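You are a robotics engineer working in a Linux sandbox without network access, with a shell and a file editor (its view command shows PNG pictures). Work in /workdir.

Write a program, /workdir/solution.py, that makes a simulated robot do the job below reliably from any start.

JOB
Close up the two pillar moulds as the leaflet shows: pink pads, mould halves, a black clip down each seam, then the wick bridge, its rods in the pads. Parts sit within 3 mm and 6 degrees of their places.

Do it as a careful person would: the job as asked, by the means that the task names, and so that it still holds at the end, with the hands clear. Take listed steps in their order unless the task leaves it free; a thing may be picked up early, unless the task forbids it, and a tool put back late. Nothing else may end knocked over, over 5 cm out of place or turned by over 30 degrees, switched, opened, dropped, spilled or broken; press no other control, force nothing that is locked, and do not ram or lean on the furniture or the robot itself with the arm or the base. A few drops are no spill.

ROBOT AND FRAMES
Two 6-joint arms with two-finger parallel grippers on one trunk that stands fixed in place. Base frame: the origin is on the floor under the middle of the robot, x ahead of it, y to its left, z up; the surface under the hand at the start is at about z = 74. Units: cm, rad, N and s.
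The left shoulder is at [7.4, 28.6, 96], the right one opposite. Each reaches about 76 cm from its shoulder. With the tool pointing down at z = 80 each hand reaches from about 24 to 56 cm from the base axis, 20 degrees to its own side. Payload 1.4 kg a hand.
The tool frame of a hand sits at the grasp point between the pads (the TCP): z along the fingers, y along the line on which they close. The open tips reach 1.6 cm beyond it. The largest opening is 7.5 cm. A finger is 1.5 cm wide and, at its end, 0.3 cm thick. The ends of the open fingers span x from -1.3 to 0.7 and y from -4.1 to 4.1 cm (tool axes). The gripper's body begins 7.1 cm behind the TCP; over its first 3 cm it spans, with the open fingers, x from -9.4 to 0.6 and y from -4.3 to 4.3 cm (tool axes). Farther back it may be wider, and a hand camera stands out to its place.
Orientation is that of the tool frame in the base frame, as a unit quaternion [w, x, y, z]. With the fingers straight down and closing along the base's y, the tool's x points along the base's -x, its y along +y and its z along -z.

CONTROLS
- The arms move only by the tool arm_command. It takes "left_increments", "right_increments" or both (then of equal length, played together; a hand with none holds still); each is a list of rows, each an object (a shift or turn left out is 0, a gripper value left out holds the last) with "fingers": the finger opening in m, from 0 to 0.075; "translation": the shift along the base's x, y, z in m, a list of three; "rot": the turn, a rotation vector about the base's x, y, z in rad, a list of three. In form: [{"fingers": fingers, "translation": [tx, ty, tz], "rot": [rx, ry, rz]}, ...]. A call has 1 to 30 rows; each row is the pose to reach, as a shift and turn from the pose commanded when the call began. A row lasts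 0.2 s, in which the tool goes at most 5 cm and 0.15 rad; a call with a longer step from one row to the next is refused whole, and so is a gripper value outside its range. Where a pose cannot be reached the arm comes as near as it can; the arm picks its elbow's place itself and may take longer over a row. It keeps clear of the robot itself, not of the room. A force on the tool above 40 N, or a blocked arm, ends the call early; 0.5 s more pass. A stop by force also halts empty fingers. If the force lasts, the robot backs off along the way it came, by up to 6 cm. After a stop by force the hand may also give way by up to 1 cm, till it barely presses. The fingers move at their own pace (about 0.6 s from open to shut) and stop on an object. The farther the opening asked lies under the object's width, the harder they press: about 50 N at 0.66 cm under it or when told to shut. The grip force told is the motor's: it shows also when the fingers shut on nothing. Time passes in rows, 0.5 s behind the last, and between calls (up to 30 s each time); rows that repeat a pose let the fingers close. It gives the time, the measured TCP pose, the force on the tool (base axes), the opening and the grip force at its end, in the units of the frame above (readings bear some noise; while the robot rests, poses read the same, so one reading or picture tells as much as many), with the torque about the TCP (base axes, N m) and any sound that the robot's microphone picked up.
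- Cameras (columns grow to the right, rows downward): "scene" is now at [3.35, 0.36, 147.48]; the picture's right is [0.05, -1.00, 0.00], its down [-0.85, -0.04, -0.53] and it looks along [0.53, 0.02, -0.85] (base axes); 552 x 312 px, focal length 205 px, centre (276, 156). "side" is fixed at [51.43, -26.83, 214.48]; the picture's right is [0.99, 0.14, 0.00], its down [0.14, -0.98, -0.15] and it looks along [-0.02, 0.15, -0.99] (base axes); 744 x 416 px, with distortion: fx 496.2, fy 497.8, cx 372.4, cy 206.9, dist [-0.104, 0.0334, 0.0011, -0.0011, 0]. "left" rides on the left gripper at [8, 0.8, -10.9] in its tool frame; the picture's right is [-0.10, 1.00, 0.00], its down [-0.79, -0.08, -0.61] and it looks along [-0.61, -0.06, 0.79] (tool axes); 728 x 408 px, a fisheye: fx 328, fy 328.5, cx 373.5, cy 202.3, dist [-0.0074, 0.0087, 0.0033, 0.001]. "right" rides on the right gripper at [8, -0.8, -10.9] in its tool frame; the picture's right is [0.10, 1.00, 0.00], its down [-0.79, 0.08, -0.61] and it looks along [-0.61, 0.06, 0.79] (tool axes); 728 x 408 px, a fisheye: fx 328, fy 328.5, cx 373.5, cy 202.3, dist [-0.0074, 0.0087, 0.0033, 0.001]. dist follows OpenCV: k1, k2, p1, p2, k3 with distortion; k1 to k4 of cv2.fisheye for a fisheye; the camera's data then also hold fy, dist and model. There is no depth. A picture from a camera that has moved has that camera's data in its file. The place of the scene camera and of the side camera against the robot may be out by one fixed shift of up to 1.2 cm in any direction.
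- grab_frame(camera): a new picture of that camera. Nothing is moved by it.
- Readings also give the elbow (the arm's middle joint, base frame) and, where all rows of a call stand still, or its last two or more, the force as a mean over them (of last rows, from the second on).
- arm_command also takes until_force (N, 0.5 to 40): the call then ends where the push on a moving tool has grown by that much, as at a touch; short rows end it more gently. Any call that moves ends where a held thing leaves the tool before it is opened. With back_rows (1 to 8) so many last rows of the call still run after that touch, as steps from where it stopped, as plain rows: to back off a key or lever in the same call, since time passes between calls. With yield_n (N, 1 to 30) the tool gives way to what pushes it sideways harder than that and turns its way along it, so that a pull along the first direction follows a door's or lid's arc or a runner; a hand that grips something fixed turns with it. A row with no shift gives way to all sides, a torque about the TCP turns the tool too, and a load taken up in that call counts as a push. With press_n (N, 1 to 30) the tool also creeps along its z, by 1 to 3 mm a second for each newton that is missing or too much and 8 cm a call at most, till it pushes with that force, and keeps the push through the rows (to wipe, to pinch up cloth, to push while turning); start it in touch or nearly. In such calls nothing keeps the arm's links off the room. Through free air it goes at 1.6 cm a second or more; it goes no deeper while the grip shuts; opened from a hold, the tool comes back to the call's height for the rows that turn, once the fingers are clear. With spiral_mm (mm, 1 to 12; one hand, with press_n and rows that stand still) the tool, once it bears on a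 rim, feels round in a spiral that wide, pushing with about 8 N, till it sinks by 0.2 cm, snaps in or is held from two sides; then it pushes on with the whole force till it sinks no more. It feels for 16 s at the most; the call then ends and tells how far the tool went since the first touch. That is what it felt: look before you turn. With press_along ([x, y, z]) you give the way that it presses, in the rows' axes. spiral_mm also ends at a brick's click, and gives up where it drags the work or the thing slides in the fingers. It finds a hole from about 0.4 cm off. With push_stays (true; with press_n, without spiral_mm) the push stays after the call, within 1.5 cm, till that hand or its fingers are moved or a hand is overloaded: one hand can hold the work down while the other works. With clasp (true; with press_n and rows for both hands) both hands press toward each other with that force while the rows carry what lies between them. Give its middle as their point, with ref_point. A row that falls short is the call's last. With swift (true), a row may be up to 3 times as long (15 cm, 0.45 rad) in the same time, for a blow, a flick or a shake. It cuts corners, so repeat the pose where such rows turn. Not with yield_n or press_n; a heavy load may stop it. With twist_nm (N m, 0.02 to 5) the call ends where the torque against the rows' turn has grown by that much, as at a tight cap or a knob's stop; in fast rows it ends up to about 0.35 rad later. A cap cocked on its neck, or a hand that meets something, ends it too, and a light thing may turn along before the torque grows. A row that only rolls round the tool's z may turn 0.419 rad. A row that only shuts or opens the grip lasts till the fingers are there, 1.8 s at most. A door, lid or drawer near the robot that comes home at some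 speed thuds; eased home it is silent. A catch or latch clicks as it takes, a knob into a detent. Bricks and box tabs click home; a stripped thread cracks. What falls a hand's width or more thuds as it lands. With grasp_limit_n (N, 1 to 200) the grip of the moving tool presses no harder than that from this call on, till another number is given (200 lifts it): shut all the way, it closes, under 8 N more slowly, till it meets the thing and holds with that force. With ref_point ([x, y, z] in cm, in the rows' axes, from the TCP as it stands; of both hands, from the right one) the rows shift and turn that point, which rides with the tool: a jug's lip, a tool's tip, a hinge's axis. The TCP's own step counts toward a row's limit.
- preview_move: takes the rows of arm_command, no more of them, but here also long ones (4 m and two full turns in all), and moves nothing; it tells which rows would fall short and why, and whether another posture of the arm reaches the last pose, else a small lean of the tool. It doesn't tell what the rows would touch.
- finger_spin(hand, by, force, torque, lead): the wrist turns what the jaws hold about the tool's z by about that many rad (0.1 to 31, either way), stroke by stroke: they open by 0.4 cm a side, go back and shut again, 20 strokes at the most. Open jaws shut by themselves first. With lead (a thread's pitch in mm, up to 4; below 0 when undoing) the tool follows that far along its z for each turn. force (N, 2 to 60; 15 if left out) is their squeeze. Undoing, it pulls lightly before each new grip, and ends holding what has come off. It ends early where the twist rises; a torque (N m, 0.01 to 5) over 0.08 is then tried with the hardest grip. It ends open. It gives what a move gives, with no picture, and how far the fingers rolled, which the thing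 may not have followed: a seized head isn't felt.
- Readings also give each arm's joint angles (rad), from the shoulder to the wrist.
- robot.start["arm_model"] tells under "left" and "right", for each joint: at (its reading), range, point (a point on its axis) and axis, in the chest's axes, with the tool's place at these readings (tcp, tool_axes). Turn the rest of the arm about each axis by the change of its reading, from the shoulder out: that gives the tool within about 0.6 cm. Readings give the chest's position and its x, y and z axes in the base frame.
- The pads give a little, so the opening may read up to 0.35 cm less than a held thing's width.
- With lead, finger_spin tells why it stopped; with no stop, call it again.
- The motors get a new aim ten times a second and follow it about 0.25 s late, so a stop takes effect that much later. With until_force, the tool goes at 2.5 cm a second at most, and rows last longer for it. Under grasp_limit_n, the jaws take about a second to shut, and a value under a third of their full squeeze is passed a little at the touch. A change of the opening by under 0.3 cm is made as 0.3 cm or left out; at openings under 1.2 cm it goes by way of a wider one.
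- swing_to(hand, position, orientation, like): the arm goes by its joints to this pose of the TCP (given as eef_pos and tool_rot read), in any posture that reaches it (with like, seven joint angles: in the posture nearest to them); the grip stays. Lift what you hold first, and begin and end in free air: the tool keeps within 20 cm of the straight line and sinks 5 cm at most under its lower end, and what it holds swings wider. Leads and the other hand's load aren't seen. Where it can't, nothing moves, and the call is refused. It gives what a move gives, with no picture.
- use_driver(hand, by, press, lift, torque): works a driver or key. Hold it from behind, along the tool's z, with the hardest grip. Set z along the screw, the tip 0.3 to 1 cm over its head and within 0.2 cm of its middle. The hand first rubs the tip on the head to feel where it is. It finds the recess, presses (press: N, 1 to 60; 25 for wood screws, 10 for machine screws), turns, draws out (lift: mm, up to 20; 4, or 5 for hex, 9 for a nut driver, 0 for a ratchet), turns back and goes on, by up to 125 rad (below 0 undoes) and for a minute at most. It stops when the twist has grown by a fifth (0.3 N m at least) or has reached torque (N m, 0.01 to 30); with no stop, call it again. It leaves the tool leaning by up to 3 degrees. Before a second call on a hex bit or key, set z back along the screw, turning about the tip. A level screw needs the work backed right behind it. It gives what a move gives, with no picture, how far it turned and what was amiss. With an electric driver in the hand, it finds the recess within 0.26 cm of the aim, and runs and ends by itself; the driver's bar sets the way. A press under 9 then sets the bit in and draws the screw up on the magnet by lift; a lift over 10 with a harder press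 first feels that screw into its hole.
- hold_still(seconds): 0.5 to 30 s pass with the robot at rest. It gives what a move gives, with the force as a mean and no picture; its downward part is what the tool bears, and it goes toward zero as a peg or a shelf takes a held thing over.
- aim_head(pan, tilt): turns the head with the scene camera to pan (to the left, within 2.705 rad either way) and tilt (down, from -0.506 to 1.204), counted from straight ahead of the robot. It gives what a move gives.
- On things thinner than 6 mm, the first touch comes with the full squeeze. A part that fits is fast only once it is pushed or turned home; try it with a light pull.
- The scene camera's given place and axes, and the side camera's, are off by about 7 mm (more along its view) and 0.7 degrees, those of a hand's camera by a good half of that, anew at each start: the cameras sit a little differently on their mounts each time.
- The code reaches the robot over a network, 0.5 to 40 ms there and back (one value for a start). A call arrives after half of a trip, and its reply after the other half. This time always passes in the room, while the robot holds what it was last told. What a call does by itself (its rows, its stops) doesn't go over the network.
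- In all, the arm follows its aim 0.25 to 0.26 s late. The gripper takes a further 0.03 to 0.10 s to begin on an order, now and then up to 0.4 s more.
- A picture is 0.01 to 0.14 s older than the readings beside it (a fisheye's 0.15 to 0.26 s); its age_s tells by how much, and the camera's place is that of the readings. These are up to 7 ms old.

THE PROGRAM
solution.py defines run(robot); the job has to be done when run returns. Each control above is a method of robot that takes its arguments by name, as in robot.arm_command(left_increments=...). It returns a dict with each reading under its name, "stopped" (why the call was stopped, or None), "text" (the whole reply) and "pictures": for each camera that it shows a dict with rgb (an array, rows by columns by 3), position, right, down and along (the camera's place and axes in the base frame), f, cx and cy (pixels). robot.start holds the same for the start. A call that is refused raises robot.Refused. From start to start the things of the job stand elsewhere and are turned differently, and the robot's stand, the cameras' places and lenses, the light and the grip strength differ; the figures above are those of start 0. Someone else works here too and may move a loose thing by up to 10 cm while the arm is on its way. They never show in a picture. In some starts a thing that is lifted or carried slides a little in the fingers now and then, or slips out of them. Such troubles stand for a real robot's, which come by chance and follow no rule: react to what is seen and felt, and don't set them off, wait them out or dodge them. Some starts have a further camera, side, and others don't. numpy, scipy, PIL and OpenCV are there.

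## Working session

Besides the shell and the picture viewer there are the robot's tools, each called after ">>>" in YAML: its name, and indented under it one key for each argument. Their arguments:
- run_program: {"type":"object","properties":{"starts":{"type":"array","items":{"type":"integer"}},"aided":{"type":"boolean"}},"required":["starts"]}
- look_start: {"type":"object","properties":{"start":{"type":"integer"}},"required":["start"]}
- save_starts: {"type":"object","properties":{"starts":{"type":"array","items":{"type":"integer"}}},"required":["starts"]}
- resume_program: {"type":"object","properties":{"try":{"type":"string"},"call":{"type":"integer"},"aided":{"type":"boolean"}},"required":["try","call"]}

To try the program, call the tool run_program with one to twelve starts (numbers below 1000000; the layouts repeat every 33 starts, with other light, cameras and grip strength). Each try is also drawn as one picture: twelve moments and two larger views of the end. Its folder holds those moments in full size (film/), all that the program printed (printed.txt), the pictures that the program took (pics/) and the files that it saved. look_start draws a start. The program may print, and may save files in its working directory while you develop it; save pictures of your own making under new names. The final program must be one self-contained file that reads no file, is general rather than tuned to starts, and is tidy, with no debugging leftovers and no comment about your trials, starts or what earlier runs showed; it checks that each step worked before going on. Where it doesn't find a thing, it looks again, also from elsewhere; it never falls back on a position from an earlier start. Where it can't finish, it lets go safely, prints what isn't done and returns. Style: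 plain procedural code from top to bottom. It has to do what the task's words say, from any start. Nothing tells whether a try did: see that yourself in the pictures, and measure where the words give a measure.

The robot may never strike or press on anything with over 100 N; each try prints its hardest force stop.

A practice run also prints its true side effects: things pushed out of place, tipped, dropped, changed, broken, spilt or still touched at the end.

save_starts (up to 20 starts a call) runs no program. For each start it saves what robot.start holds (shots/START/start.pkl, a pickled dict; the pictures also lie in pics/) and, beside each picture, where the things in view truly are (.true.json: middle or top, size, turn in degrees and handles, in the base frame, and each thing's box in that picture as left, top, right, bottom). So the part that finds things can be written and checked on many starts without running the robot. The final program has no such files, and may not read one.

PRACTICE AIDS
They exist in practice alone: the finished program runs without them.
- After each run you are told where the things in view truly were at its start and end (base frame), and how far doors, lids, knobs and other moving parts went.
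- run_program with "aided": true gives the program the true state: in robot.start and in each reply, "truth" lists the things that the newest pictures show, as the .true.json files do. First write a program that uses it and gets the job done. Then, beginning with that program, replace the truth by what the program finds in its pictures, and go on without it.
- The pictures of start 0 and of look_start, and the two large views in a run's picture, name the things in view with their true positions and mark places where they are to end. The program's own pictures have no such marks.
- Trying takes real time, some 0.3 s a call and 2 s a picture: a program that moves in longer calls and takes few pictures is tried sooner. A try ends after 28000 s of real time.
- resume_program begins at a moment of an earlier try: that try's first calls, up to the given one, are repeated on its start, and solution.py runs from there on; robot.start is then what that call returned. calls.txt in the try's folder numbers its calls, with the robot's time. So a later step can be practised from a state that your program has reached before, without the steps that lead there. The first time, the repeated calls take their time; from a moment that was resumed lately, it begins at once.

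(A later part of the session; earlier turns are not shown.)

```bash
cd /workdir; ls; ls dev dev/src; wc -l dev/src/*
```

```text
dev
pics
runs
shots
solution.py
start0
v
dev:
ba.pkl
ba.py
ba_run.py
build.py
cl.py
col.pkl
ed.py
fin.py
fing.pkl
fing.py
h.py
lay.py
lv.py
mall.sh
mock.py
mont.py
rp.py
src
src_v1
src_v2
t.py
t_col.py
t_held.py
t_plan.py
t_rep.py
t_search.py
tail.py
top.py
tr.sh
why.py
x1.py
x_base.py

dev/src:
1_geometry.py
2_shapes.py
3_bodies.py
4_vision.py
5_search.py
6_track.py
7_motion.py
8_plan.py
9_job.py
  121 dev/src/1_geometry.py
  158 dev/src/2_shapes.py
   92 dev/src/3_bodies.py
  265 dev/src/4_vision.py
  103 dev/src/5_search.py
  154 dev/src/6_track.py
  136 dev/src/7_motion.py
  224 dev/src/8_plan.py
  355 dev/src/9_job.py
 1608 total
```

```bash
cd /workdir; cat dev/src/1_*.py dev/src/2_*.py dev/src/3_*.py
```

```text
"""Close up the two pillar moulds: pads, rear halves, front halves, seam clips, wick bridge.

Every part has a shape model. The edges of these models are fitted to each picture, and one
Kalman filter keeps the poses of all parts together with the error of each hand's readings.
A part is gripped so that the arm can both pick it up and seat it, and is steered into its
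seat by the hand's camera. Units are cm and rad; a pose is a 4 x 4 matrix.
"""
import functools
import itertools
import time

import cv2
import numpy as np
from scipy.linalg import block_diag
from scipy.spatial.transform import Rotation

TABLE = 74.0
X, Y, Z = np.eye(3)
DEG = np.pi / 180


# ---------------------------------------------------------------- poses

def pose(position=(0, 0, 0), turn=(0, 0, 0)):
    """The pose with this position and rotation vector."""
    T = np.eye(4)
    T[:3, :3] = cv2.Rodrigues(np.array(turn, float))[0]
    T[:3, 3] = position
    return T


def pose_from_axes(position, x, y, z):
    """The pose with this position and, as nearly as can be, these axes."""
    left, _, right = np.linalg.svd(np.column_stack([x, y, z]))
    T = pose(position)
    T[:3, :3] = left @ right
    return T


def inverse(T):
    return np.linalg.inv(T)


def apply(T, points):
    return np.asarray(points, float) @ T[:3, :3].T + T[:3, 3]


def nudged(T, step):
    """T shifted by step[:3] and turned about its own origin by step[3:]."""
    moved = pose(turn=step[3:]) @ T
    moved[:3, 3] = T[:3, 3] + step[:3]
    return moved


def step_between(start, end):
    """The step that nudges start onto end."""
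    turn = Rotation.from_matrix(end[:3, :3] @ start[:3, :3].T).as_rotvec()
    return np.r_[end[:3, 3] - start[:3, 3], turn]


def apart(start, end):
    """Distance and angle between two poses."""
    step = step_between(start, end)
    return np.linalg.norm(step[:3]), np.linalg.norm(step[3:])


def turned_about(T, pivot, turn):
    return pose(pivot, turn) @ pose(-np.asarray(pivot)) @ T


def raised(T, height):
    return pose(Z * height) @ T


def unit(vectors):
    return vectors / (np.linalg.norm(vectors, axis=-1, keepdims=True) + 1e-12)


# ---------------------------------------------------------------- arm kinematics

SIDE = {"left": 1, "right": -1}
SHOULDER = {hand: np.array([6.0, 30.0 * side, 96.0]) for hand, side in SIDE.items()}
SHOULDER_OUT, UPPER_ARM, WRIST_LINK = 2.0, 26.4, 7.4
FOREARM, FOREARM_BEND = np.hypot(24.5, 6.0), np.arctan2(6.0, 24.5)
WRIST_TO_TCP = np.array([4.4, 0.0, 16.63])
JOINT_LOW = np.array([-2.0, -1.536, 0.035, -1.536, -1.536, -2.059])
JOINT_HIGH = np.array([2.0, 2.059, 3.054, 1.536, 1.536, 2.059])


def tool_pose(hand, joints):
    """The tool's pose for heading, shoulder, elbow, wrist pitch, wrist yaw and roll."""
    heading, shoulder, elbow, pitch, yaw, roll = joints
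    slopes = np.array([shoulder, shoulder + elbow - FOREARM_BEND, shoulder + elbow + pitch])
    links = np.array([UPPER_ARM, FOREARM, WRIST_LINK])
    wrist = pose([SHOULDER_OUT + links @ np.sin(slopes), 0, links @ np.cos(slopes)], Y * slopes[2])
    return (pose(SHOULDER[hand], Z * heading) @ wrist @ pose(turn=X * yaw) @ pose(turn=Z * roll)
            @ pose(WRIST_TO_TCP))


def solve_arm(hand, poses):
    """Joints for one tool pose or many, and the room left to the arm's limits (below 0: out of reach)."""
    R = poses[..., :3, :3]
    wrist = poses[..., :3, 3] - R @ WRIST_TO_TCP - SHOULDER[hand]
    heading = np.arctan2(wrist[..., 1], wrist[..., 0])
    cos, sin = np.cos(heading)[..., None], np.sin(heading)[..., None]
    outward = cos * R[..., 0, :] + sin * R[..., 1, :]
    across = cos * R[..., 1, :] - sin * R[..., 0, :]
    slope = np.arctan2(outward[..., 2], R[..., 2, 2]) % (2 * np.pi)
    out = np.hypot(wrist[..., 0], wrist[..., 1]) - SHOULDER_OUT - WRIST_LINK * np.sin(slope)
    up = wrist[..., 2] - WRIST_LINK * np.cos(slope)
    span = np.hypot(out, up)
    bend = np.arccos(np.clip((span ** 2 - UPPER_ARM ** 2 - FOREARM ** 2) / (2 * UPPER_ARM * FOREARM), -1, 1))
    shoulder = np.arctan2(out, up) - np.arctan2(FOREARM * np.sin(bend), UPPER_ARM + FOREARM * np.cos(bend))
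    elbow = bend + FOREARM_BEND
    joints = np.stack([heading, shoulder, elbow, slope - shoulder - elbow,
                       -np.arcsin(np.clip(across[..., 2], -1, 1)),
                       np.arctan2(across[..., 0], across[..., 1])], -1)
    room = np.minimum(joints - JOINT_LOW, JOINT_HIGH - joints).min(-1) - 0.025
    return joints, np.minimum(room, (UPPER_ARM + FOREARM - 0.25 - span) / 20)


# ---------------------------------------------------------------- shapes of the parts

TEAL, ORANGE, PINK, WOOD, DARK, UNMODELLED, BACKGROUND = range(7)
PLATE_TOP, LEDGE, RIM_TOP = 1.0, 1.6, 2.4
PAD_HEIGHT, HALF_HEIGHT, CLIP_HEIGHT, CLIP_CAP, ROD_LENGTH = 2.5, 9.0, 4.4, 0.4, 9.0
WALL, FLANGE_END, CLIP_OUT = 0.3, 4.7, 4.8
SOCKET_X = {6: -6.8, 4: 6.8}     # the moulds go by their number of sides
APOTHEM = {6: 2.2, 4: 2.0}
MOULD_COLOUR = {6: TEAL, 4: ORANGE}
BRIDGE_IN_BLOCK = 0.6
# Sections of a finger from its root to its tip: z, back x, front x, thickness.
FINGER = np.array([[-7.1, -7.0, 0.9, 2.35], [-5.28, -5.7, 0.88, 2.15], [-1.2, -2.6, 0.65, 0.72],
                   [0.0, -1.6, 0.72, 0.46], [1.6, -0.25, 0.69, 0.16]])


def half_ring(sides, apothem, gap=0.0):
    """Corners of the y > gap half of a regular polygon, from +x round to -x."""
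    angles = np.arange(sides // 2 + 1) * 2 * np.pi / sides
    corners = apothem / np.cos(np.pi / sides) * np.c_[np.cos(angles), np.sin(angles)]
    corners[0] += (corners[1] - corners[0]) * gap / corners[1, 1]
    corners[-1] = corners[0] * [-1, 1]
    return corners


def swept(rails, ends=True):
    """Quads between neighbouring rails, each rail being a flat line and its height."""
    grid = np.array([np.c_[line, np.full(len(line), z)] for line, z in rails])
    quads = [[a[i], a[i + 1], b[i + 1], b[i]]
             for a, b in zip(grid, np.roll(grid, -1, 0)) for i in range(grid.shape[1] - 1)]
    return np.array(quads + ([grid[:, 0], grid[::-1, -1]] if ends else []))


def wall(outer, inner, bottom, top, ends=True):
    return swept([(outer, bottom), (outer, top), (inner, top), (inner, bottom)], ends)


def box(x0, x1, y0, y1, z0, z1):
    return wall([[x1, y0], [x1, y1]], [[x0, y0], [x0, y1]], z0, z1)


def with_twin(quads):
    return np.r_[quads, quads * [-1, -1, 1]]


def face_normals(quads):
    return unit(np.cross(quads[:, 2] - quads[:, 0], quads[:, 3] - quads[:, 1]))


def edge_marks(quads, colours):
    """Points along the sharp edges of a shape, with the direction and number of each one's edge."""
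    normals, edges, marks = face_normals(quads), {}, [np.zeros((0, 7))]
    for face in np.flatnonzero(colours != UNMODELLED):
        corners = [tuple(corner) for corner in np.round(quads[face], 3)]
        for ends in zip(corners, corners[1:] + corners[:1]):
            edges.setdefault(tuple(sorted(ends)), []).append(face)
    for number, (ends, faces) in enumerate(edges.items()):
        start, end = np.array(ends)
        length = np.linalg.norm(end - start)
        if length > 0.35 and (len(faces) == 1 or normals[faces[0]] @ normals[faces[1]] < 0.9):
            count, along = max(1, int((length - 0.2) / 0.25)), (end - start) / length
            offsets = 0.1 + (length - 0.2) * (np.arange(count) + 0.5) / count
            marks.append(np.c_[start + offsets[:, None] * along, np.tile(np.r_[along, number], (count, 1))])
    return np.concatenate(marks)


def surface_points(quads, spacing):
    """Points spread over the faces of a shape, for keeping clear of it."""
    points = []
    for a, b, c, d in quads:
        u = np.linspace(0, 1, 2 + int(np.linalg.norm(b - a) / spacing))[:, None, None]
        v = np.linspace(0, 1, 2 + int(np.linalg.norm(d - a) / spacing))[None, :, None]
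        points.append(((a + (b - a) * u) * (1 - v) + (d + (c - d) * u) * v).reshape(-1, 3))
    points = np.concatenate(points)
    return points[np.unique(np.round(points / 0.25), axis=0, return_index=True)[1]]


def make_shape(*pieces):
    """A shape from pairs of quads and their colour."""
    quads = np.concatenate([piece for piece, _ in pieces])
    colours = np.concatenate([np.full(len(piece), colour) for piece, colour in pieces])
    corners = np.unique(np.round(quads.reshape(-1, 3), 3), axis=0)
    low, high = corners.min(0), corners.max(0)
    return {"quads": quads, "colours": colours, "normals": face_normals(quads), "corners": corners,
            "marks": edge_marks(quads, colours), "middle": (low + high) / 2, "half size": (high - low) / 2,
            "radius": np.linalg.norm(corners - (low + high) / 2, axis=1).max()}


def base_shape():
    pieces = [(box(-13.5, 13.5, -5.5, 5.5, 0, PLATE_TOP), DARK)]
    for sides, inner in APOTHEM.items():
        ledge = wall(half_ring(sides, inner + 0.98), half_ring(sides, inner + 0.05), PLATE_TOP, LEDGE, False)
        rim = wall(half_ring(sides, inner + 0.97, 0.41), half_ring(sides, inner + 0.4, 0.41), LEDGE, RIM_TOP)
        pieces += [(with_twin(ledge) + X * SOCKET_X[sides], DARK),
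                   (with_twin(rim) + X * SOCKET_X[sides], MOULD_COLOUR[sides])]
    return make_shape(*pieces)


def pad_shape(sides):
    size = APOTHEM[sides] - 0.05
    section = [(size, 0), (size, PAD_HEIGHT - 0.2), (size - 0.15, PAD_HEIGHT), (0.63, PAD_HEIGHT), (0.02, 0)]
    return make_shape((with_twin(swept([(half_ring(sides, r), z) for r, z in section], False)), PINK))


def half_shape(sides):
    bead = np.array([[FLANGE_END, 0.48], [FLANGE_END - 0.39, 0.48], [FLANGE_END - 0.4, WALL - 0.02]])
    seam = bead * [1, 0]
    outer = np.r_[bead, half_ring(sides, APOTHEM[sides] + WALL - 0.02, WALL - 0.02), bead[::-1] * [-1, 1]]
    inner = np.r_[seam, half_ring(sides, APOTHEM[sides]), seam[::-1] * [-1, 1]]
    return make_shape((wall(outer, inner, 0, HALF_HEIGHT), MOULD_COLOUR[sides]))


def clip_shape():
    """A channel that is open towards -x and closed at the top."""
    outer = [[-1, -0.94], [1, -0.94], [1, 0.94], [-1, 0.94]]
    inner = [[-1, -0.4], [0, -0.4], [0, 0.4], [-1, 0.4]]
    cap = box(-1, 0, -0.4, 0.4, CLIP_HEIGHT - CLIP_CAP, CLIP_HEIGHT)
    return make_shape((wall(outer, inner, 0, CLIP_HEIGHT), DARK), (cap, DARK))


def bridge_pieces(lift):
    bar = box(-12.4, 12.4, -0.79, 0.79, ROD_LENGTH, ROD_LENGTH + 1.3)
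    rods = with_twin(box(6.65, 6.95, -0.15, 0.15, 0, ROD_LENGTH))
    return (bar + Z * lift, WOOD), (rods + Z * lift, UNMODELLED)


@functools.lru_cache(maxsize=None)
def gripper_shape(opening):
    rails = [([[back, 0], [front, 0], [front, thick], [back, thick], [back, 0]], z)
             for z, back, front, thick in FINGER]
    sides = swept(rails, False)[:-4] + Y * opening / 2
    root, blade = sides[:4], np.r_[sides[4:], sides[None, -4:, 3]]
    reach = opening / 2 + 2.6
    return make_shape((blade, DARK), (blade[:, ::-1] * [1, -1, 1], DARK),
                      (root, UNMODELLED), (root[:, ::-1] * [1, -1, 1], UNMODELLED),
                      (box(-9.4, 1.0, -reach, reach, -8.0, -6.6), UNMODELLED),
                      (box(-9.4, 0.8, -4.7, 4.7, -20.0, -7.5), UNMODELLED))


BLOCK = (box(-8.8, 8.8, -2.8, 2.8, 0, 4), WOOD)
SHAPES = {"base": base_shape(), "pad6": pad_shape(6), "pad4": pad_shape(4),
          "half6": half_shape(6), "half4": half_shape(4), "clip": clip_shape(),
          "unread clip": make_shape((box(-0.97, 0.97, -0.97, 0.97, 0, CLIP_HEIGHT), DARK)),
          "bridge": make_shape(*bridge_pieces(0)), "block": make_shape(BLOCK),
          "loaded block": make_shape(BLOCK, *bridge_pieces(BRIDGE_IN_BLOCK)),
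          "robot stand": make_shape((box(-8, 17.8, -45, 45, 81, 85.3), UNMODELLED))}
CLOUDS = {kind: surface_points(shape["quads"], 3.0 if kind == "robot stand" else 0.9)
          for kind, shape in SHAPES.items()}
# The ways a thing can rest, upright first, each with the turn in degrees after which it looks the same.
STANCES = {kind: [(pose(turn=X * roll * DEG) @ pose(turn=Z * spin * DEG), period) for roll, spin, period in ways]
           for kinds, ways in {
               ("base",): [(0, 0, 360)],
               ("block", "loaded block"): [(0, 0, 180)],
               ("pad6",): [(0, 0, 60), (180, 0, 60), (90, 0, 360)],
               ("pad4",): [(0, 0, 90), (180, 0, 90), (90, 45, 360)],
               ("half6",): [(0, 0, 360), (90, 0, 180), (-90, 0, 180)],
               ("half4",): [(0, 0, 360), (90, 0, 180), (-90, 30.3, 360)],
               ("clip", "unread clip"): [(0, 0, 90), (90, 0, 180)],
               ("bridge",): [(0, 0, 180), (86, 0, 360)]}.items() for kind in kinds}
# ---------------------------------------------------------------- what is known of the world
# A body is a thing, a camera mount or a pair of fingers. Its pose "T" counts from its parent,
# or from its "reading" if it has none. WORLD["cov"] is the joint covariance of all these poses.

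WORLD = {}


def spread(across, height, tilt, turn, lever=(0, 0, 0)):
    """Covariance of a pose from its deviations in cm and degrees; the lever leads from its pivot to its origin."""
    swing = np.eye(6)
    swing[:3, 3:] = np.cross(lever, np.eye(3))
    root = swing * [across, across, height, tilt * DEG, tilt * DEG, turn * DEG]
    return root @ root.T


def add_body(kind, T, cov, parent=None, **notes):
    body = {"kind": kind, "number": len(WORLD["bodies"]), "T": T, "parent": parent, "reading": np.eye(4),
            "state": "fixed", "seat": None, "seen": 0, "agrees": 0.0,
            "begun": False, "fell": False, "offered": False, "grip anew": False, **notes}
    WORLD["bodies"].append(body)
    WORLD["cov"] = block_diag(WORLD["cov"], cov)
    return body


def rows_of(bodies):
    return np.concatenate([6 * body["number"] + np.arange(6) for body in bodies])


def cov_of(bodies):
    return WORLD["cov"][np.ix_(rows_of(bodies), rows_of(bodies))]


def loosen(body, cov):
    """Allow for the body having moved a little."""
    WORLD["cov"][np.ix_(rows_of([body]), rows_of([body]))] += cov


def relocate(body, world_pose, cov, parent=None):
    """Forget where the body was and begin anew from this pose."""
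    body["T"] = world_pose if parent is None else inverse(place(parent)) @ world_pose
    body["parent"] = parent
    WORLD["cov"][rows_of([body])] = 0
    WORLD["cov"][:, rows_of([body])] = 0
    loosen(body, cov)


def attach(thing, world_pose, play, parent, state):
    """Let a thing ride on a parent. In each picture it is then looked for anew, within this play."""
    relocate(thing, world_pose, play, parent)
    thing.update(state=state, rest=thing["T"], play=play)


def set_loose(thing, world_pose, cov):
    relocate(thing, world_pose, cov)
    thing.update({"state": "loose", "seat": None, "grip anew": False})


def frame_of(body):
    return body["reading"] if body["parent"] is None else place(body["parent"])


def place(body):
    return frame_of(body) @ body["T"]


def rides_on(body, carrier):
    return body is carrier or (body["parent"] is not None and rides_on(body["parent"], carrier))


def shape_of(body):
    if body["kind"] == "fingers":
        return gripper_shape(round(body["opening"] * 25) / 25)
    return SHAPES.get(body["kind"])


def middle_of(body):
    return apply(place(body), shape_of(body)["middle"])


def solids():
    """The bodies that have a shape and a known place."""
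    return [body for body in WORLD["bodies"]
            if shape_of(body) and not any(rides_on(body, lost) for lost in things("lost"))]


def things(*states):
    return [body for body in WORLD["bodies"] if body["state"] in states]


def on_support(kind, T, level=TABLE):
    """T moved up or down till the thing rests on this level."""
    return raised(T, level - apply(T, SHAPES[kind]["corners"])[:, 2].min())
```

```bash
cd /workdir; cat dev/src/4_*.py dev/src/5_*.py
```

```text
# ---------------------------------------------------------------- pictures

def soft(value, width):
    """A smooth step from 0 to 1 where the value passes 0."""
    return np.clip(0.5 + value * np.float32(0.2 / width), 0, 1)


def make_view(picture, eye, mount):
    """A picture with, for each pixel, how well it fits each colour. The table top is the white card."""
    rgb = np.asarray(picture["rgb"], np.float32)
    logs = np.log(cv2.GaussianBlur(rgb, (0, 0), 0.7) + 4)
    some = logs[::4, ::4].reshape(-1, 3)
    some = some[(abs(some[:, 0] - some[:, 1] - 0.1) < 0.09) & (abs(some[:, 1] - some[:, 2] - 0.16) < 0.08)]
    if len(some) > 400:
        some = some[some[:, 1] > np.percentile(some[:, 1], 90) - 0.35]
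        some = some[some[:, 1] - some[:, 2] > np.percentile(some[:, 1] - some[:, 2], 80) - 0.06]
        eye["white"] = np.median(some, 0)
    red, green, blue = cv2.split(logs - eye["white"])
    a, b, light = red - green, green - blue, np.maximum(np.maximum(red, green), blue)
    colours = [soft(-a - 0.2, 0.03) * soft(0.24 - abs(b + 0.13), 0.03),
               soft(a - 0.27, 0.03) * soft(b - 0.1, 0.05) * soft(b - a + 0.25, 0.03),
               soft(a - b - 0.45, 0.08) * soft(a + 0.8 * b, 0.03) * soft(-b - 0.1 * a, 0.02),
               soft(a + b - 0.24, 0.04) * soft(0.28 - a, 0.02) * soft(0.15 - abs(b - a - 0.09), 0.02),
               soft(-light - 0.38, 0.05) * soft(a + 0.2, 0.03) * soft(0.17 - a, 0.04)
               * np.maximum(soft(-light - 0.8, 0.08), soft(-a - b - 0.08, 0.03))]
    linear = cv2.GaussianBlur((rgb / np.exp(eye["white"])) ** 2, (0, 0), 0.5)
    return {"picture": picture, "eye": eye, "mount": mount, "colours": colours, "linear": linear,
            "tint": (a, b, light), "size": np.array(rgb.shape[1::-1])}


def camera_of(view):
    return place(view["eye"]) @ view["mount"]


def lens(view, points):
    """Pixels of points given in the camera's axes."""
    picture = view["picture"]
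    if picture.get("model") == "fisheye":
        off_axis = np.hypot(points[..., 0], points[..., 1]) + 1e-9
        angle = np.arctan2(off_axis, points[..., 2])
        scale = angle * np.polyval(np.r_[picture["dist"][::-1], 1], angle ** 2) / off_axis
    else:
        scale = 1 / np.maximum(points[..., 2], 1e-3)
    focal = np.array([picture["f"], picture.get("fy", picture["f"])])
    return points[..., :2] * scale[..., None] * focal + [picture["cx"], picture["cy"]]


def project(view, points):
    return lens(view, apply(inverse(camera_of(view)), points))


def rays_of(view, pixels):
    """The rays through these pixels, in the camera's axes."""
    picture = view["picture"]
    flat = (np.asarray(pixels, float) - [picture["cx"], picture["cy"]]) / picture["f"]
    depth = np.ones(flat.shape[:-1] + (1,))
    if picture.get("model") == "fisheye":
        bent = np.linalg.norm(flat, axis=-1, keepdims=True) + 1e-9
        depth = bent / np.tan(bent / np.polyval(np.r_[picture["dist"][::-1], 1], bent ** 2))
    return unit(np.concatenate([flat, depth], -1))


def on_level(view, pixels, level):
    """Where the rays through these pixels meet a level; far away if they never do."""
    camera = camera_of(view)
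    rays = rays_of(view, pixels) @ camera[:3, :3].T
    return camera[:3, 3] + rays * (level - camera[2, 3]) / np.minimum(rays[..., 2:], -1e-3)


def in_picture(view, pixels, border=4):
    inside = ((pixels > border) & (pixels < view["size"] - 1 - border)).all(-1)
    if view["picture"].get("model") == "fisheye":
        inside &= np.linalg.norm(pixels - view["size"] / 2, axis=-1) < 0.47 * view["size"][0]
    return inside


def pixels_per_cm(view, point):
    return view["picture"]["f"] / np.linalg.norm(point - camera_of(view)[:3, 3], axis=-1)


def sample(image, pixels, how=cv2.INTER_LINEAR):
    return cv2.remap(image, pixels.astype(np.float32), None, how, borderMode=cv2.BORDER_REPLICATE)


def sample_colours(view, colours, pixels):
    """How well each row of pixels fits the colour given for that row."""
    fits = np.zeros(pixels.shape[:2], np.float32)
    for colour in set(colours):
        fits[colours == colour] = sample(view["colours"][colour], pixels[colours == colour])
    return fits


# ---------------------------------------------------------------- fitting the shapes to a picture

def cast(view, rays):
    """Depth, colour and normal of the first face that each ray from the camera meets."""
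    depth, colour, normal = np.full(len(rays), 1e4), np.full(len(rays), BACKGROUND), np.zeros((len(rays), 3))
    to_camera = inverse(camera_of(view))
    for body in solids():
        shape, T = shape_of(body), to_camera @ place(body)
        middle = apply(T, shape["middle"])
        gap = middle @ middle - shape["radius"] ** 2
        near = np.flatnonzero(rays @ middle > np.sqrt(gap)) if gap > 0 else np.arange(len(rays))
        if not len(near):
            continue
        quads, normals = apply(T, shape["quads"]), shape["normals"] @ T[:3, :3].T
        offsets = (normals * quads[:, 0]).sum(1)
        facing = np.flatnonzero(offsets < 0)
        if not len(facing):
            continue
        fences = np.cross(quads[facing], np.roll(quads[facing], -1, 1))
        inside = np.ones((len(near), len(facing)), bool)
        for side in range(4):
            inside &= rays[near] @ fences[:, side].T <= 0
        ray, face = np.nonzero(inside)
        ray, face = near[ray], facing[face]
        reach = offsets[face] / np.minimum((rays[ray] * normals[face]).sum(1), -1e-9)
        np.minimum.at(depth, ray, reach)
        first = reach <= depth[ray]
        colour[ray[first]], normal[ray[first]] = shape["colours"][face[first]], normals[face[first]]
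    return depth, colour, normal


def pick_rows(table, rows):
    return {name: column[rows] for name, column in table.items()}


def visible_marks(view, bodies):
    """The edge marks of these bodies that the picture should show, with the colours on either side."""
    to_camera, focal, parts = inverse(camera_of(view)), view["picture"]["f"], [np.zeros((0, 11))]
    for body in bodies:
        T, marks = to_camera @ place(body), shape_of(body)["marks"]
        marks = marks[::int(np.ceil(4.5 / pixels_per_cm(view, middle_of(body))))]
        parts.append(np.c_[marks[:, :3], apply(T, marks[:, :3]), marks[:, 3:6] @ T[:3, :3].T,
                           marks[:, 6] + 1000 * body["number"], np.full(len(marks), body["number"])])
    rows = np.concatenate(parts)
    rows = rows[in_picture(view, lens(view, rows[:, 3:6]))
                & (np.linalg.norm(np.cross(unit(rows[:, 3:6]), rows[:, 6:9]), axis=1) > 0.25)]
    points, along = rows[:, 3:6], rows[:, 6:9]
    rays, distance, pixels = unit(points), np.linalg.norm(points, axis=1), lens(view, points)
    sideways = unit(np.cross(rays, along)) / focal
    beside = np.concatenate([unit(rays + sideways * offset) for offset in (-2.2, -0.3, 0.3, 2.2)])
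    depth, colour, normal = cast(view, beside)
    depth, colour, normal = depth.reshape(4, -1), colour.reshape(4, -1), normal.reshape(4, -1, 3)
    outline = colour[1] != colour[2]
    alone = (abs(normal[0] - normal[1]).sum(1) < 0.1) & (abs(normal[3] - normal[2]).sum(1) < 0.1)
    crease = alone & ((normal[1] * normal[2]).sum(1) < 0.9)
    usable = ((abs(np.minimum(depth[1], depth[2]) - distance) < 0.2 + distance / focal) & (outline | crease)
              & (colour[0] == colour[1]) & (colour[3] == colour[2]) & (colour != UNMODELLED).all(0))
    across = unit((lens(view, points + along * 0.01) - pixels)[:, ::-1] * [1, -1])
    across *= np.sign((across * (lens(view, rays + sideways) - pixels)).sum(1))[:, None]
    return pick_rows({"local": rows[:, :3], "edge": rows[:, 9].astype(int), "owner": rows[:, 10].astype(int),
                      "across": across, "before": colour[1], "after": colour[2], "outline": outline,
                      "noise": np.hypot(np.where(alone & outline, 0.3, 0.5), 0.015 * focal / distance)}, usable)


def mark_points(marks):
    points = np.zeros_like(marks["local"])
    for number in set(marks["owner"]):
        own = marks["owner"] == number
        points[own] = apply(place(WORLD["bodies"][number]), marks["local"][own])
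    return points


def pixel_motion(view, marks, bodies):
    """The marks' pixels, and how they move when each of these bodies is nudged."""
    points = mark_points(marks)
    pixels = project(view, points)
    slope = np.stack([(project(view, points + 1e-3 * axis) - pixels) * 1e3 for axis in (X, Y, Z)], 2)
    motion = np.zeros((len(points), 2, 6 * len(bodies)))
    for column, body in enumerate(bodies):
        riders = np.array([rides_on(other, body) for other in WORLD["bodies"]])
        share = riders[marks["owner"]].astype(float) - (body is view["eye"])
        moved, axes = share != 0, frame_of(body)[:3, :3]
        shift = slope[moved] * share[moved, None, None]
        turn = np.cross((points[moved] - place(body)[:3, 3])[:, None], shift)
        motion[moved, :, 6 * column:6 * column + 6] = np.concatenate([shift @ axes, turn @ axes], 2)
    return pixels, motion


def find_edges(view, marks, pixels, reach):
    """For each mark, how far across it lies the nearest strong edge of the right colours, and if any does."""
    reach = np.broadcast_to(reach, len(pixels))[:, None]
    steps = np.arange(-np.ceil(reach.max()) - 2.5, np.ceil(reach.max()) + 2.6, 0.5)
    line = pixels[:, None] + steps[:, None] * marks["across"][:, None]
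    along = marks["across"][:, None, ::-1] * [0.7, -0.7]
    profile = sum(sample(view["linear"], line + side * along, cv2.INTER_CUBIC) for side in (-1, 1)) / 2
    level = np.sqrt(np.maximum((profile[:, 5:-3] + profile[:, 3:-5]).sum(2) / 6, 0.02))
    change = np.linalg.norm(profile[:, 5:-3] - profile[:, 3:-5], axis=2)
    both_sides, one_side = 1, 0
    for own, other, beside in ((marks["before"], marks["after"], line[:, :-8]), (marks["after"], marks["before"], line[:, 8:])):
        fit, bare = sample_colours(view, np.where(own == BACKGROUND, other, own), beside), own[:, None] == BACKGROUND
        both_sides, one_side = both_sides * np.where(bare, 1 - fit, fit), np.maximum(one_side, fit * ~bare)
    gate, steps, rows = np.maximum(both_sides, 0.4 * one_side * (reach < 4)), steps[4:-4], np.arange(len(pixels))
    peak = (change >= np.roll(change, 1, 1)) & (change > np.roll(change, -1, 1)) & (abs(steps) <= reach)
    score = change / level * gate * (gate > 0.2) * peak * np.exp(-0.7 * (steps / reach) ** 2)
    best = score.argmax(1).clip(1, len(steps) - 2)
    low, top, high = change[rows, best - 1], change[rows, best], change[rows, best + 1]
    offset = steps[best] + 0.25 * (low - high) / np.minimum(low - 2 * top + high, -1e-6)
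    found = (score[rows, best] > 0.045) & (marks["outline"] | (reach[:, 0] < 4))
    return np.where(found, offset, 0), found


def rough_fit(view, marks, body):
    """Try many poses of one body within its uncertainty and keep the one whose outlines part the colours best."""
    pixels, motion = pixel_motion(view, marks, [body])
    rows = np.flatnonzero(marks["outline"] & motion.any((1, 2)))
    if len(rows) < 12:
        return
    rows = rows[::1 + len(rows) // 300]
    marks, pixels = pick_rows(marks, rows), pixels[rows]
    root = np.linalg.cholesky(cov_of([body]))
    motion = (motion[rows] @ root).astype(np.float32)
    blur = np.median(np.linalg.norm(motion, axis=(1, 2)))
    colour = np.minimum(marks["before"], marks["after"])
    inward = (marks["across"] * np.where(marks["after"] == colour, 1, -1)[:, None])[:, None]
    weight = np.bincount(marks["owner"])[marks["owner"]] ** -0.5
    dice, best, scatter, width = np.random.default_rng(0), np.zeros(6), np.eye(6) * 1.5, blur / 3
    while width > 1.2:
        tries = np.r_[[best], dice.multivariate_normal(best, scatter, 700)]
        spots = pixels[:, None] + (motion @ tries.T.astype(np.float32)).transpose(0, 2, 1)
        depth = inward * dice.uniform(1.5, 1.5 + width, (len(rows), 1, 1))
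        parted = sample_colours(view, colour, spots + depth) * (1 - sample_colours(view, colour, spots - depth))
        score = weight @ parted / weight.sum() - 0.003 * (tries ** 2).sum(1)
        good = tries[np.argsort(-score)[:25]]
        best, scatter, width = good[0], 0.7 * np.cov(good.T) + 0.05 * scatter, width * 0.6
    body["T"] = nudged(body["T"], root @ best)


def fine_fit(view, marks, bodies, expected, cov, reaches):
    """Move the bodies till the marks lie on the picture's edges. Returns their new covariance."""
    if not len(marks["owner"]):
        return cov
    prior = np.linalg.inv(cov)
    share = np.minimum(1, 2 / np.bincount(marks["edge"])[marks["edge"]])
    for most in reaches:
        pixels, motion = pixel_motion(view, marks, bodies)
        slope = (motion * marks["across"][:, :, None]).sum(1)
        reach = np.clip(3 * np.sqrt(((slope @ cov) * slope).sum(1)), 2, most)
        offset, found = find_edges(view, marks, pixels, reach)
        pull = prior @ np.concatenate([step_between(body["T"], T) for body, T in zip(bodies, expected)])
        noise, left = np.maximum(marks["noise"], reach / 7), offset
        for tolerance in (0.7, 0.4, 0.3):
            weight = found * share / noise ** 2 / (1 + (left / (tolerance * reach)) ** 2) ** 2
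            information = prior + slope.T @ (slope * weight[:, None])
            step = np.linalg.solve(information, pull + slope.T @ (weight * offset))
            left = offset - slope @ step
        for body, own in zip(bodies, step.reshape(-1, 6)):
            body["T"] = nudged(body["T"], own)
    cov = np.linalg.inv(information)
    return (cov + cov.T) / 2


def grade(view, marks, bodies):
    """Note for each body how many outline marks are in view and what share of its marks lie on edges."""
    good = np.zeros(len(marks["owner"]))
    if len(good):
        offset, found = find_edges(view, marks, project(view, mark_points(marks)), 2.5)
        good = found * np.exp(-0.5 * (offset / (0.6 + marks["noise"])) ** 2)
    for body in bodies:
        own = marks["owner"] == body["number"]
        outline, creases = good[own & marks["outline"]], good[own & ~marks["outline"]]
        body["seen"], body["creases"] = len(outline), creases.sum() / (len(creases) + 5)
        body["agrees"] = max((outline.sum() + share * creases.sum()) / max(len(outline) + share * len(creases), 1)
                             for share in (0, 0.5))
# ---------------------------------------------------------------- searching a picture for things

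def expected_colours(view):
    """For each pixel, the colour of the known body that it should show."""
    grid = np.stack(np.meshgrid(*(np.arange(1.5, count, 4) for count in view["size"])), -1)
    colour = cast(view, rays_of(view, grid).reshape(-1, 3))[1].reshape(grid.shape[:2])
    colour = np.where(in_picture(view, grid, 0), colour, UNMODELLED).astype(np.uint8)
    return cv2.erode(cv2.resize(colour, tuple(view["size"]), interpolation=cv2.INTER_NEAREST), np.ones((5, 5)))


def silhouette(view, shape, T, centre, scale):
    """A small picture of the shape's colour numbers round this pixel."""
    quads = apply(inverse(camera_of(view)) @ T, shape["quads"])
    shown = ((face_normals(quads) * quads[:, 0]).sum(1) < 0) & (shape["colours"] != UNMODELLED)
    corners = np.round(((lens(view, quads[shown]) - centre) * scale + 32) * 16).astype(np.int32)
    canvas = np.full((65, 65), BACKGROUND, np.uint8)
    for quad, colour in zip(corners, shape["colours"][shown]):
        cv2.fillConvexPoly(canvas, quad, int(colour), shift=4)
    return canvas


def resting_at(view, kind, turned, pixel):
    """The pose in which a thing, so turned, rests on the table with its middle at this pixel."""
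    T = on_support(kind, turned)
    middle = apply(T, SHAPES[kind]["middle"])
    return pose(on_level(view, pixel, middle[2]) - middle) @ T


def likely_poses(view, kind, evidence, patch, stances):
    """The poses whose silhouettes best cover a patch (left, top, width, height, area), with how well they do."""
    shape, centre = SHAPES[kind], patch[:2] + patch[2:4] / 2
    scale = 26 / shape["radius"] / pixels_per_cm(view, on_level(view, centre, TABLE + shape["middle"][2]))
    half = (patch[2:4] * scale / 2).astype(int) + 38
    grid = centre + np.stack(np.meshgrid(*(np.arange(-count, count + 1) for count in half)), -1) / scale
    crops = {colour: sample(image, grid) for colour, image in evidence.items()}
    poses = []
    for stance, period in stances:
        circle = []
        for yaw in np.arange(0, period, 7.5):
            turned = pose(turn=Z * yaw * DEG) @ stance
            canvas = silhouette(view, shape, resting_at(view, kind, turned, centre), centre, scale)
            cover = sum(cv2.matchTemplate(crop, (canvas == colour).astype(np.float32), cv2.TM_CCORR)
                        for colour, crop in crops.items())
            _, best, _, corner = cv2.minMaxLoc(cover)
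            circle.append((best / scale / np.sqrt(patch[4] * (canvas != BACKGROUND).sum() + 1.0),
                           resting_at(view, kind, turned, grid[corner[1] + 32, corner[0] + 32])))
        poses += [entry for i, entry in enumerate(circle)
                  if entry[0] >= max(0.15, circle[i - 1][0], circle[(i + 1) % len(circle)][0])]
    return sorted(poses, key=lambda entry: -entry[0])[:2 + len(stances)]


def match_of(body):
    return body["agrees"] * body["seen"] / (body["seen"] + 3) + 0.15 * body["creases"]


def try_pose(view, body, T, cov):
    """Fit one body alone, beginning at this pose. Returns how well it then matches the picture, and its pose."""
    body["T"] = T
    for reaches in ((8, 5, 3), (3, 2)):
        marks = visible_marks(view, [rider for rider in WORLD["bodies"] if rides_on(rider, body)])
        fine_fit(view, marks, [body], [T], cov, reaches)
    grade(view, marks, [body])
    return match_of(body), body["T"]


def best_match(view, body, expected):
    """The best score and pose for a lost body among the patches that nothing else explains."""
    kind = "loaded block" if body["kind"] == "block" and things("stored") else body["kind"]
    shape, matches, evidence = SHAPES[kind], [(0, body["T"])], {}
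    for colour in set(shape["colours"]) - {UNMODELLED}:
        fits = view["colours"][colour]
        evidence[colour] = fits * ((expected != colour) & (expected != UNMODELLED)) - (1 - fits) * (expected == BACKGROUND)
    patches = cv2.connectedComponentsWithStats((evidence[shape["colours"][0]] > 0.1).astype(np.uint8))[2][1:]
    body["state"] = "loose"
    for patch in patches[patches[:, 4] > 10]:
        spot = on_level(view, patch[:2] + patch[2:4] / 2, TABLE + shape["middle"][2])
        radius = shape["radius"] * pixels_per_cm(view, spot)
        if 8 < spot[0] < 90 and abs(spot[1]) < 80 and 0.1 < patch[4] / radius ** 2 < 8 and patch[2:4].max() > 0.7 * radius:
            for cover, T in likely_poses(view, kind, evidence, patch, STANCES[kind][:None if body["fell"] else 1]):
                fit, T = try_pose(view, body, T, spread(0.5, 0.03, 0.1, 6))
                matches.append((0.65 * fit + 0.35 * cover, T))
    body["state"] = "lost"
    return max(matches, key=lambda match: match[0])


def search(view):
    """Find as many of the lost things as this picture shows clearly."""
    found, hopeless = [], set()
    while True:
        wanted = {body["kind"]: body for body in things("lost") if body["kind"] not in hopeless}
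        if not wanted:
            return found
        first = next(iter(wanted))
        rivals = [body for kind, body in wanted.items() if kind == first or kind[:3] == first[:3] == "pad"]
        expected = expected_colours(view)
        (score, T), body = max(((best_match(view, body, expected), body) for body in rivals), key=lambda pair: pair[0][0])
        TRACE("search", body["kind"], round(score, 2), T[:3, 3].round(1))
        if score < 0.5:
            hopeless.add(first)
        else:
            set_loose(body, T, spread(1.5, 0.03, 0.1, 8))
            body["slot"] = np.zeros(4)
            found.append(body)
```

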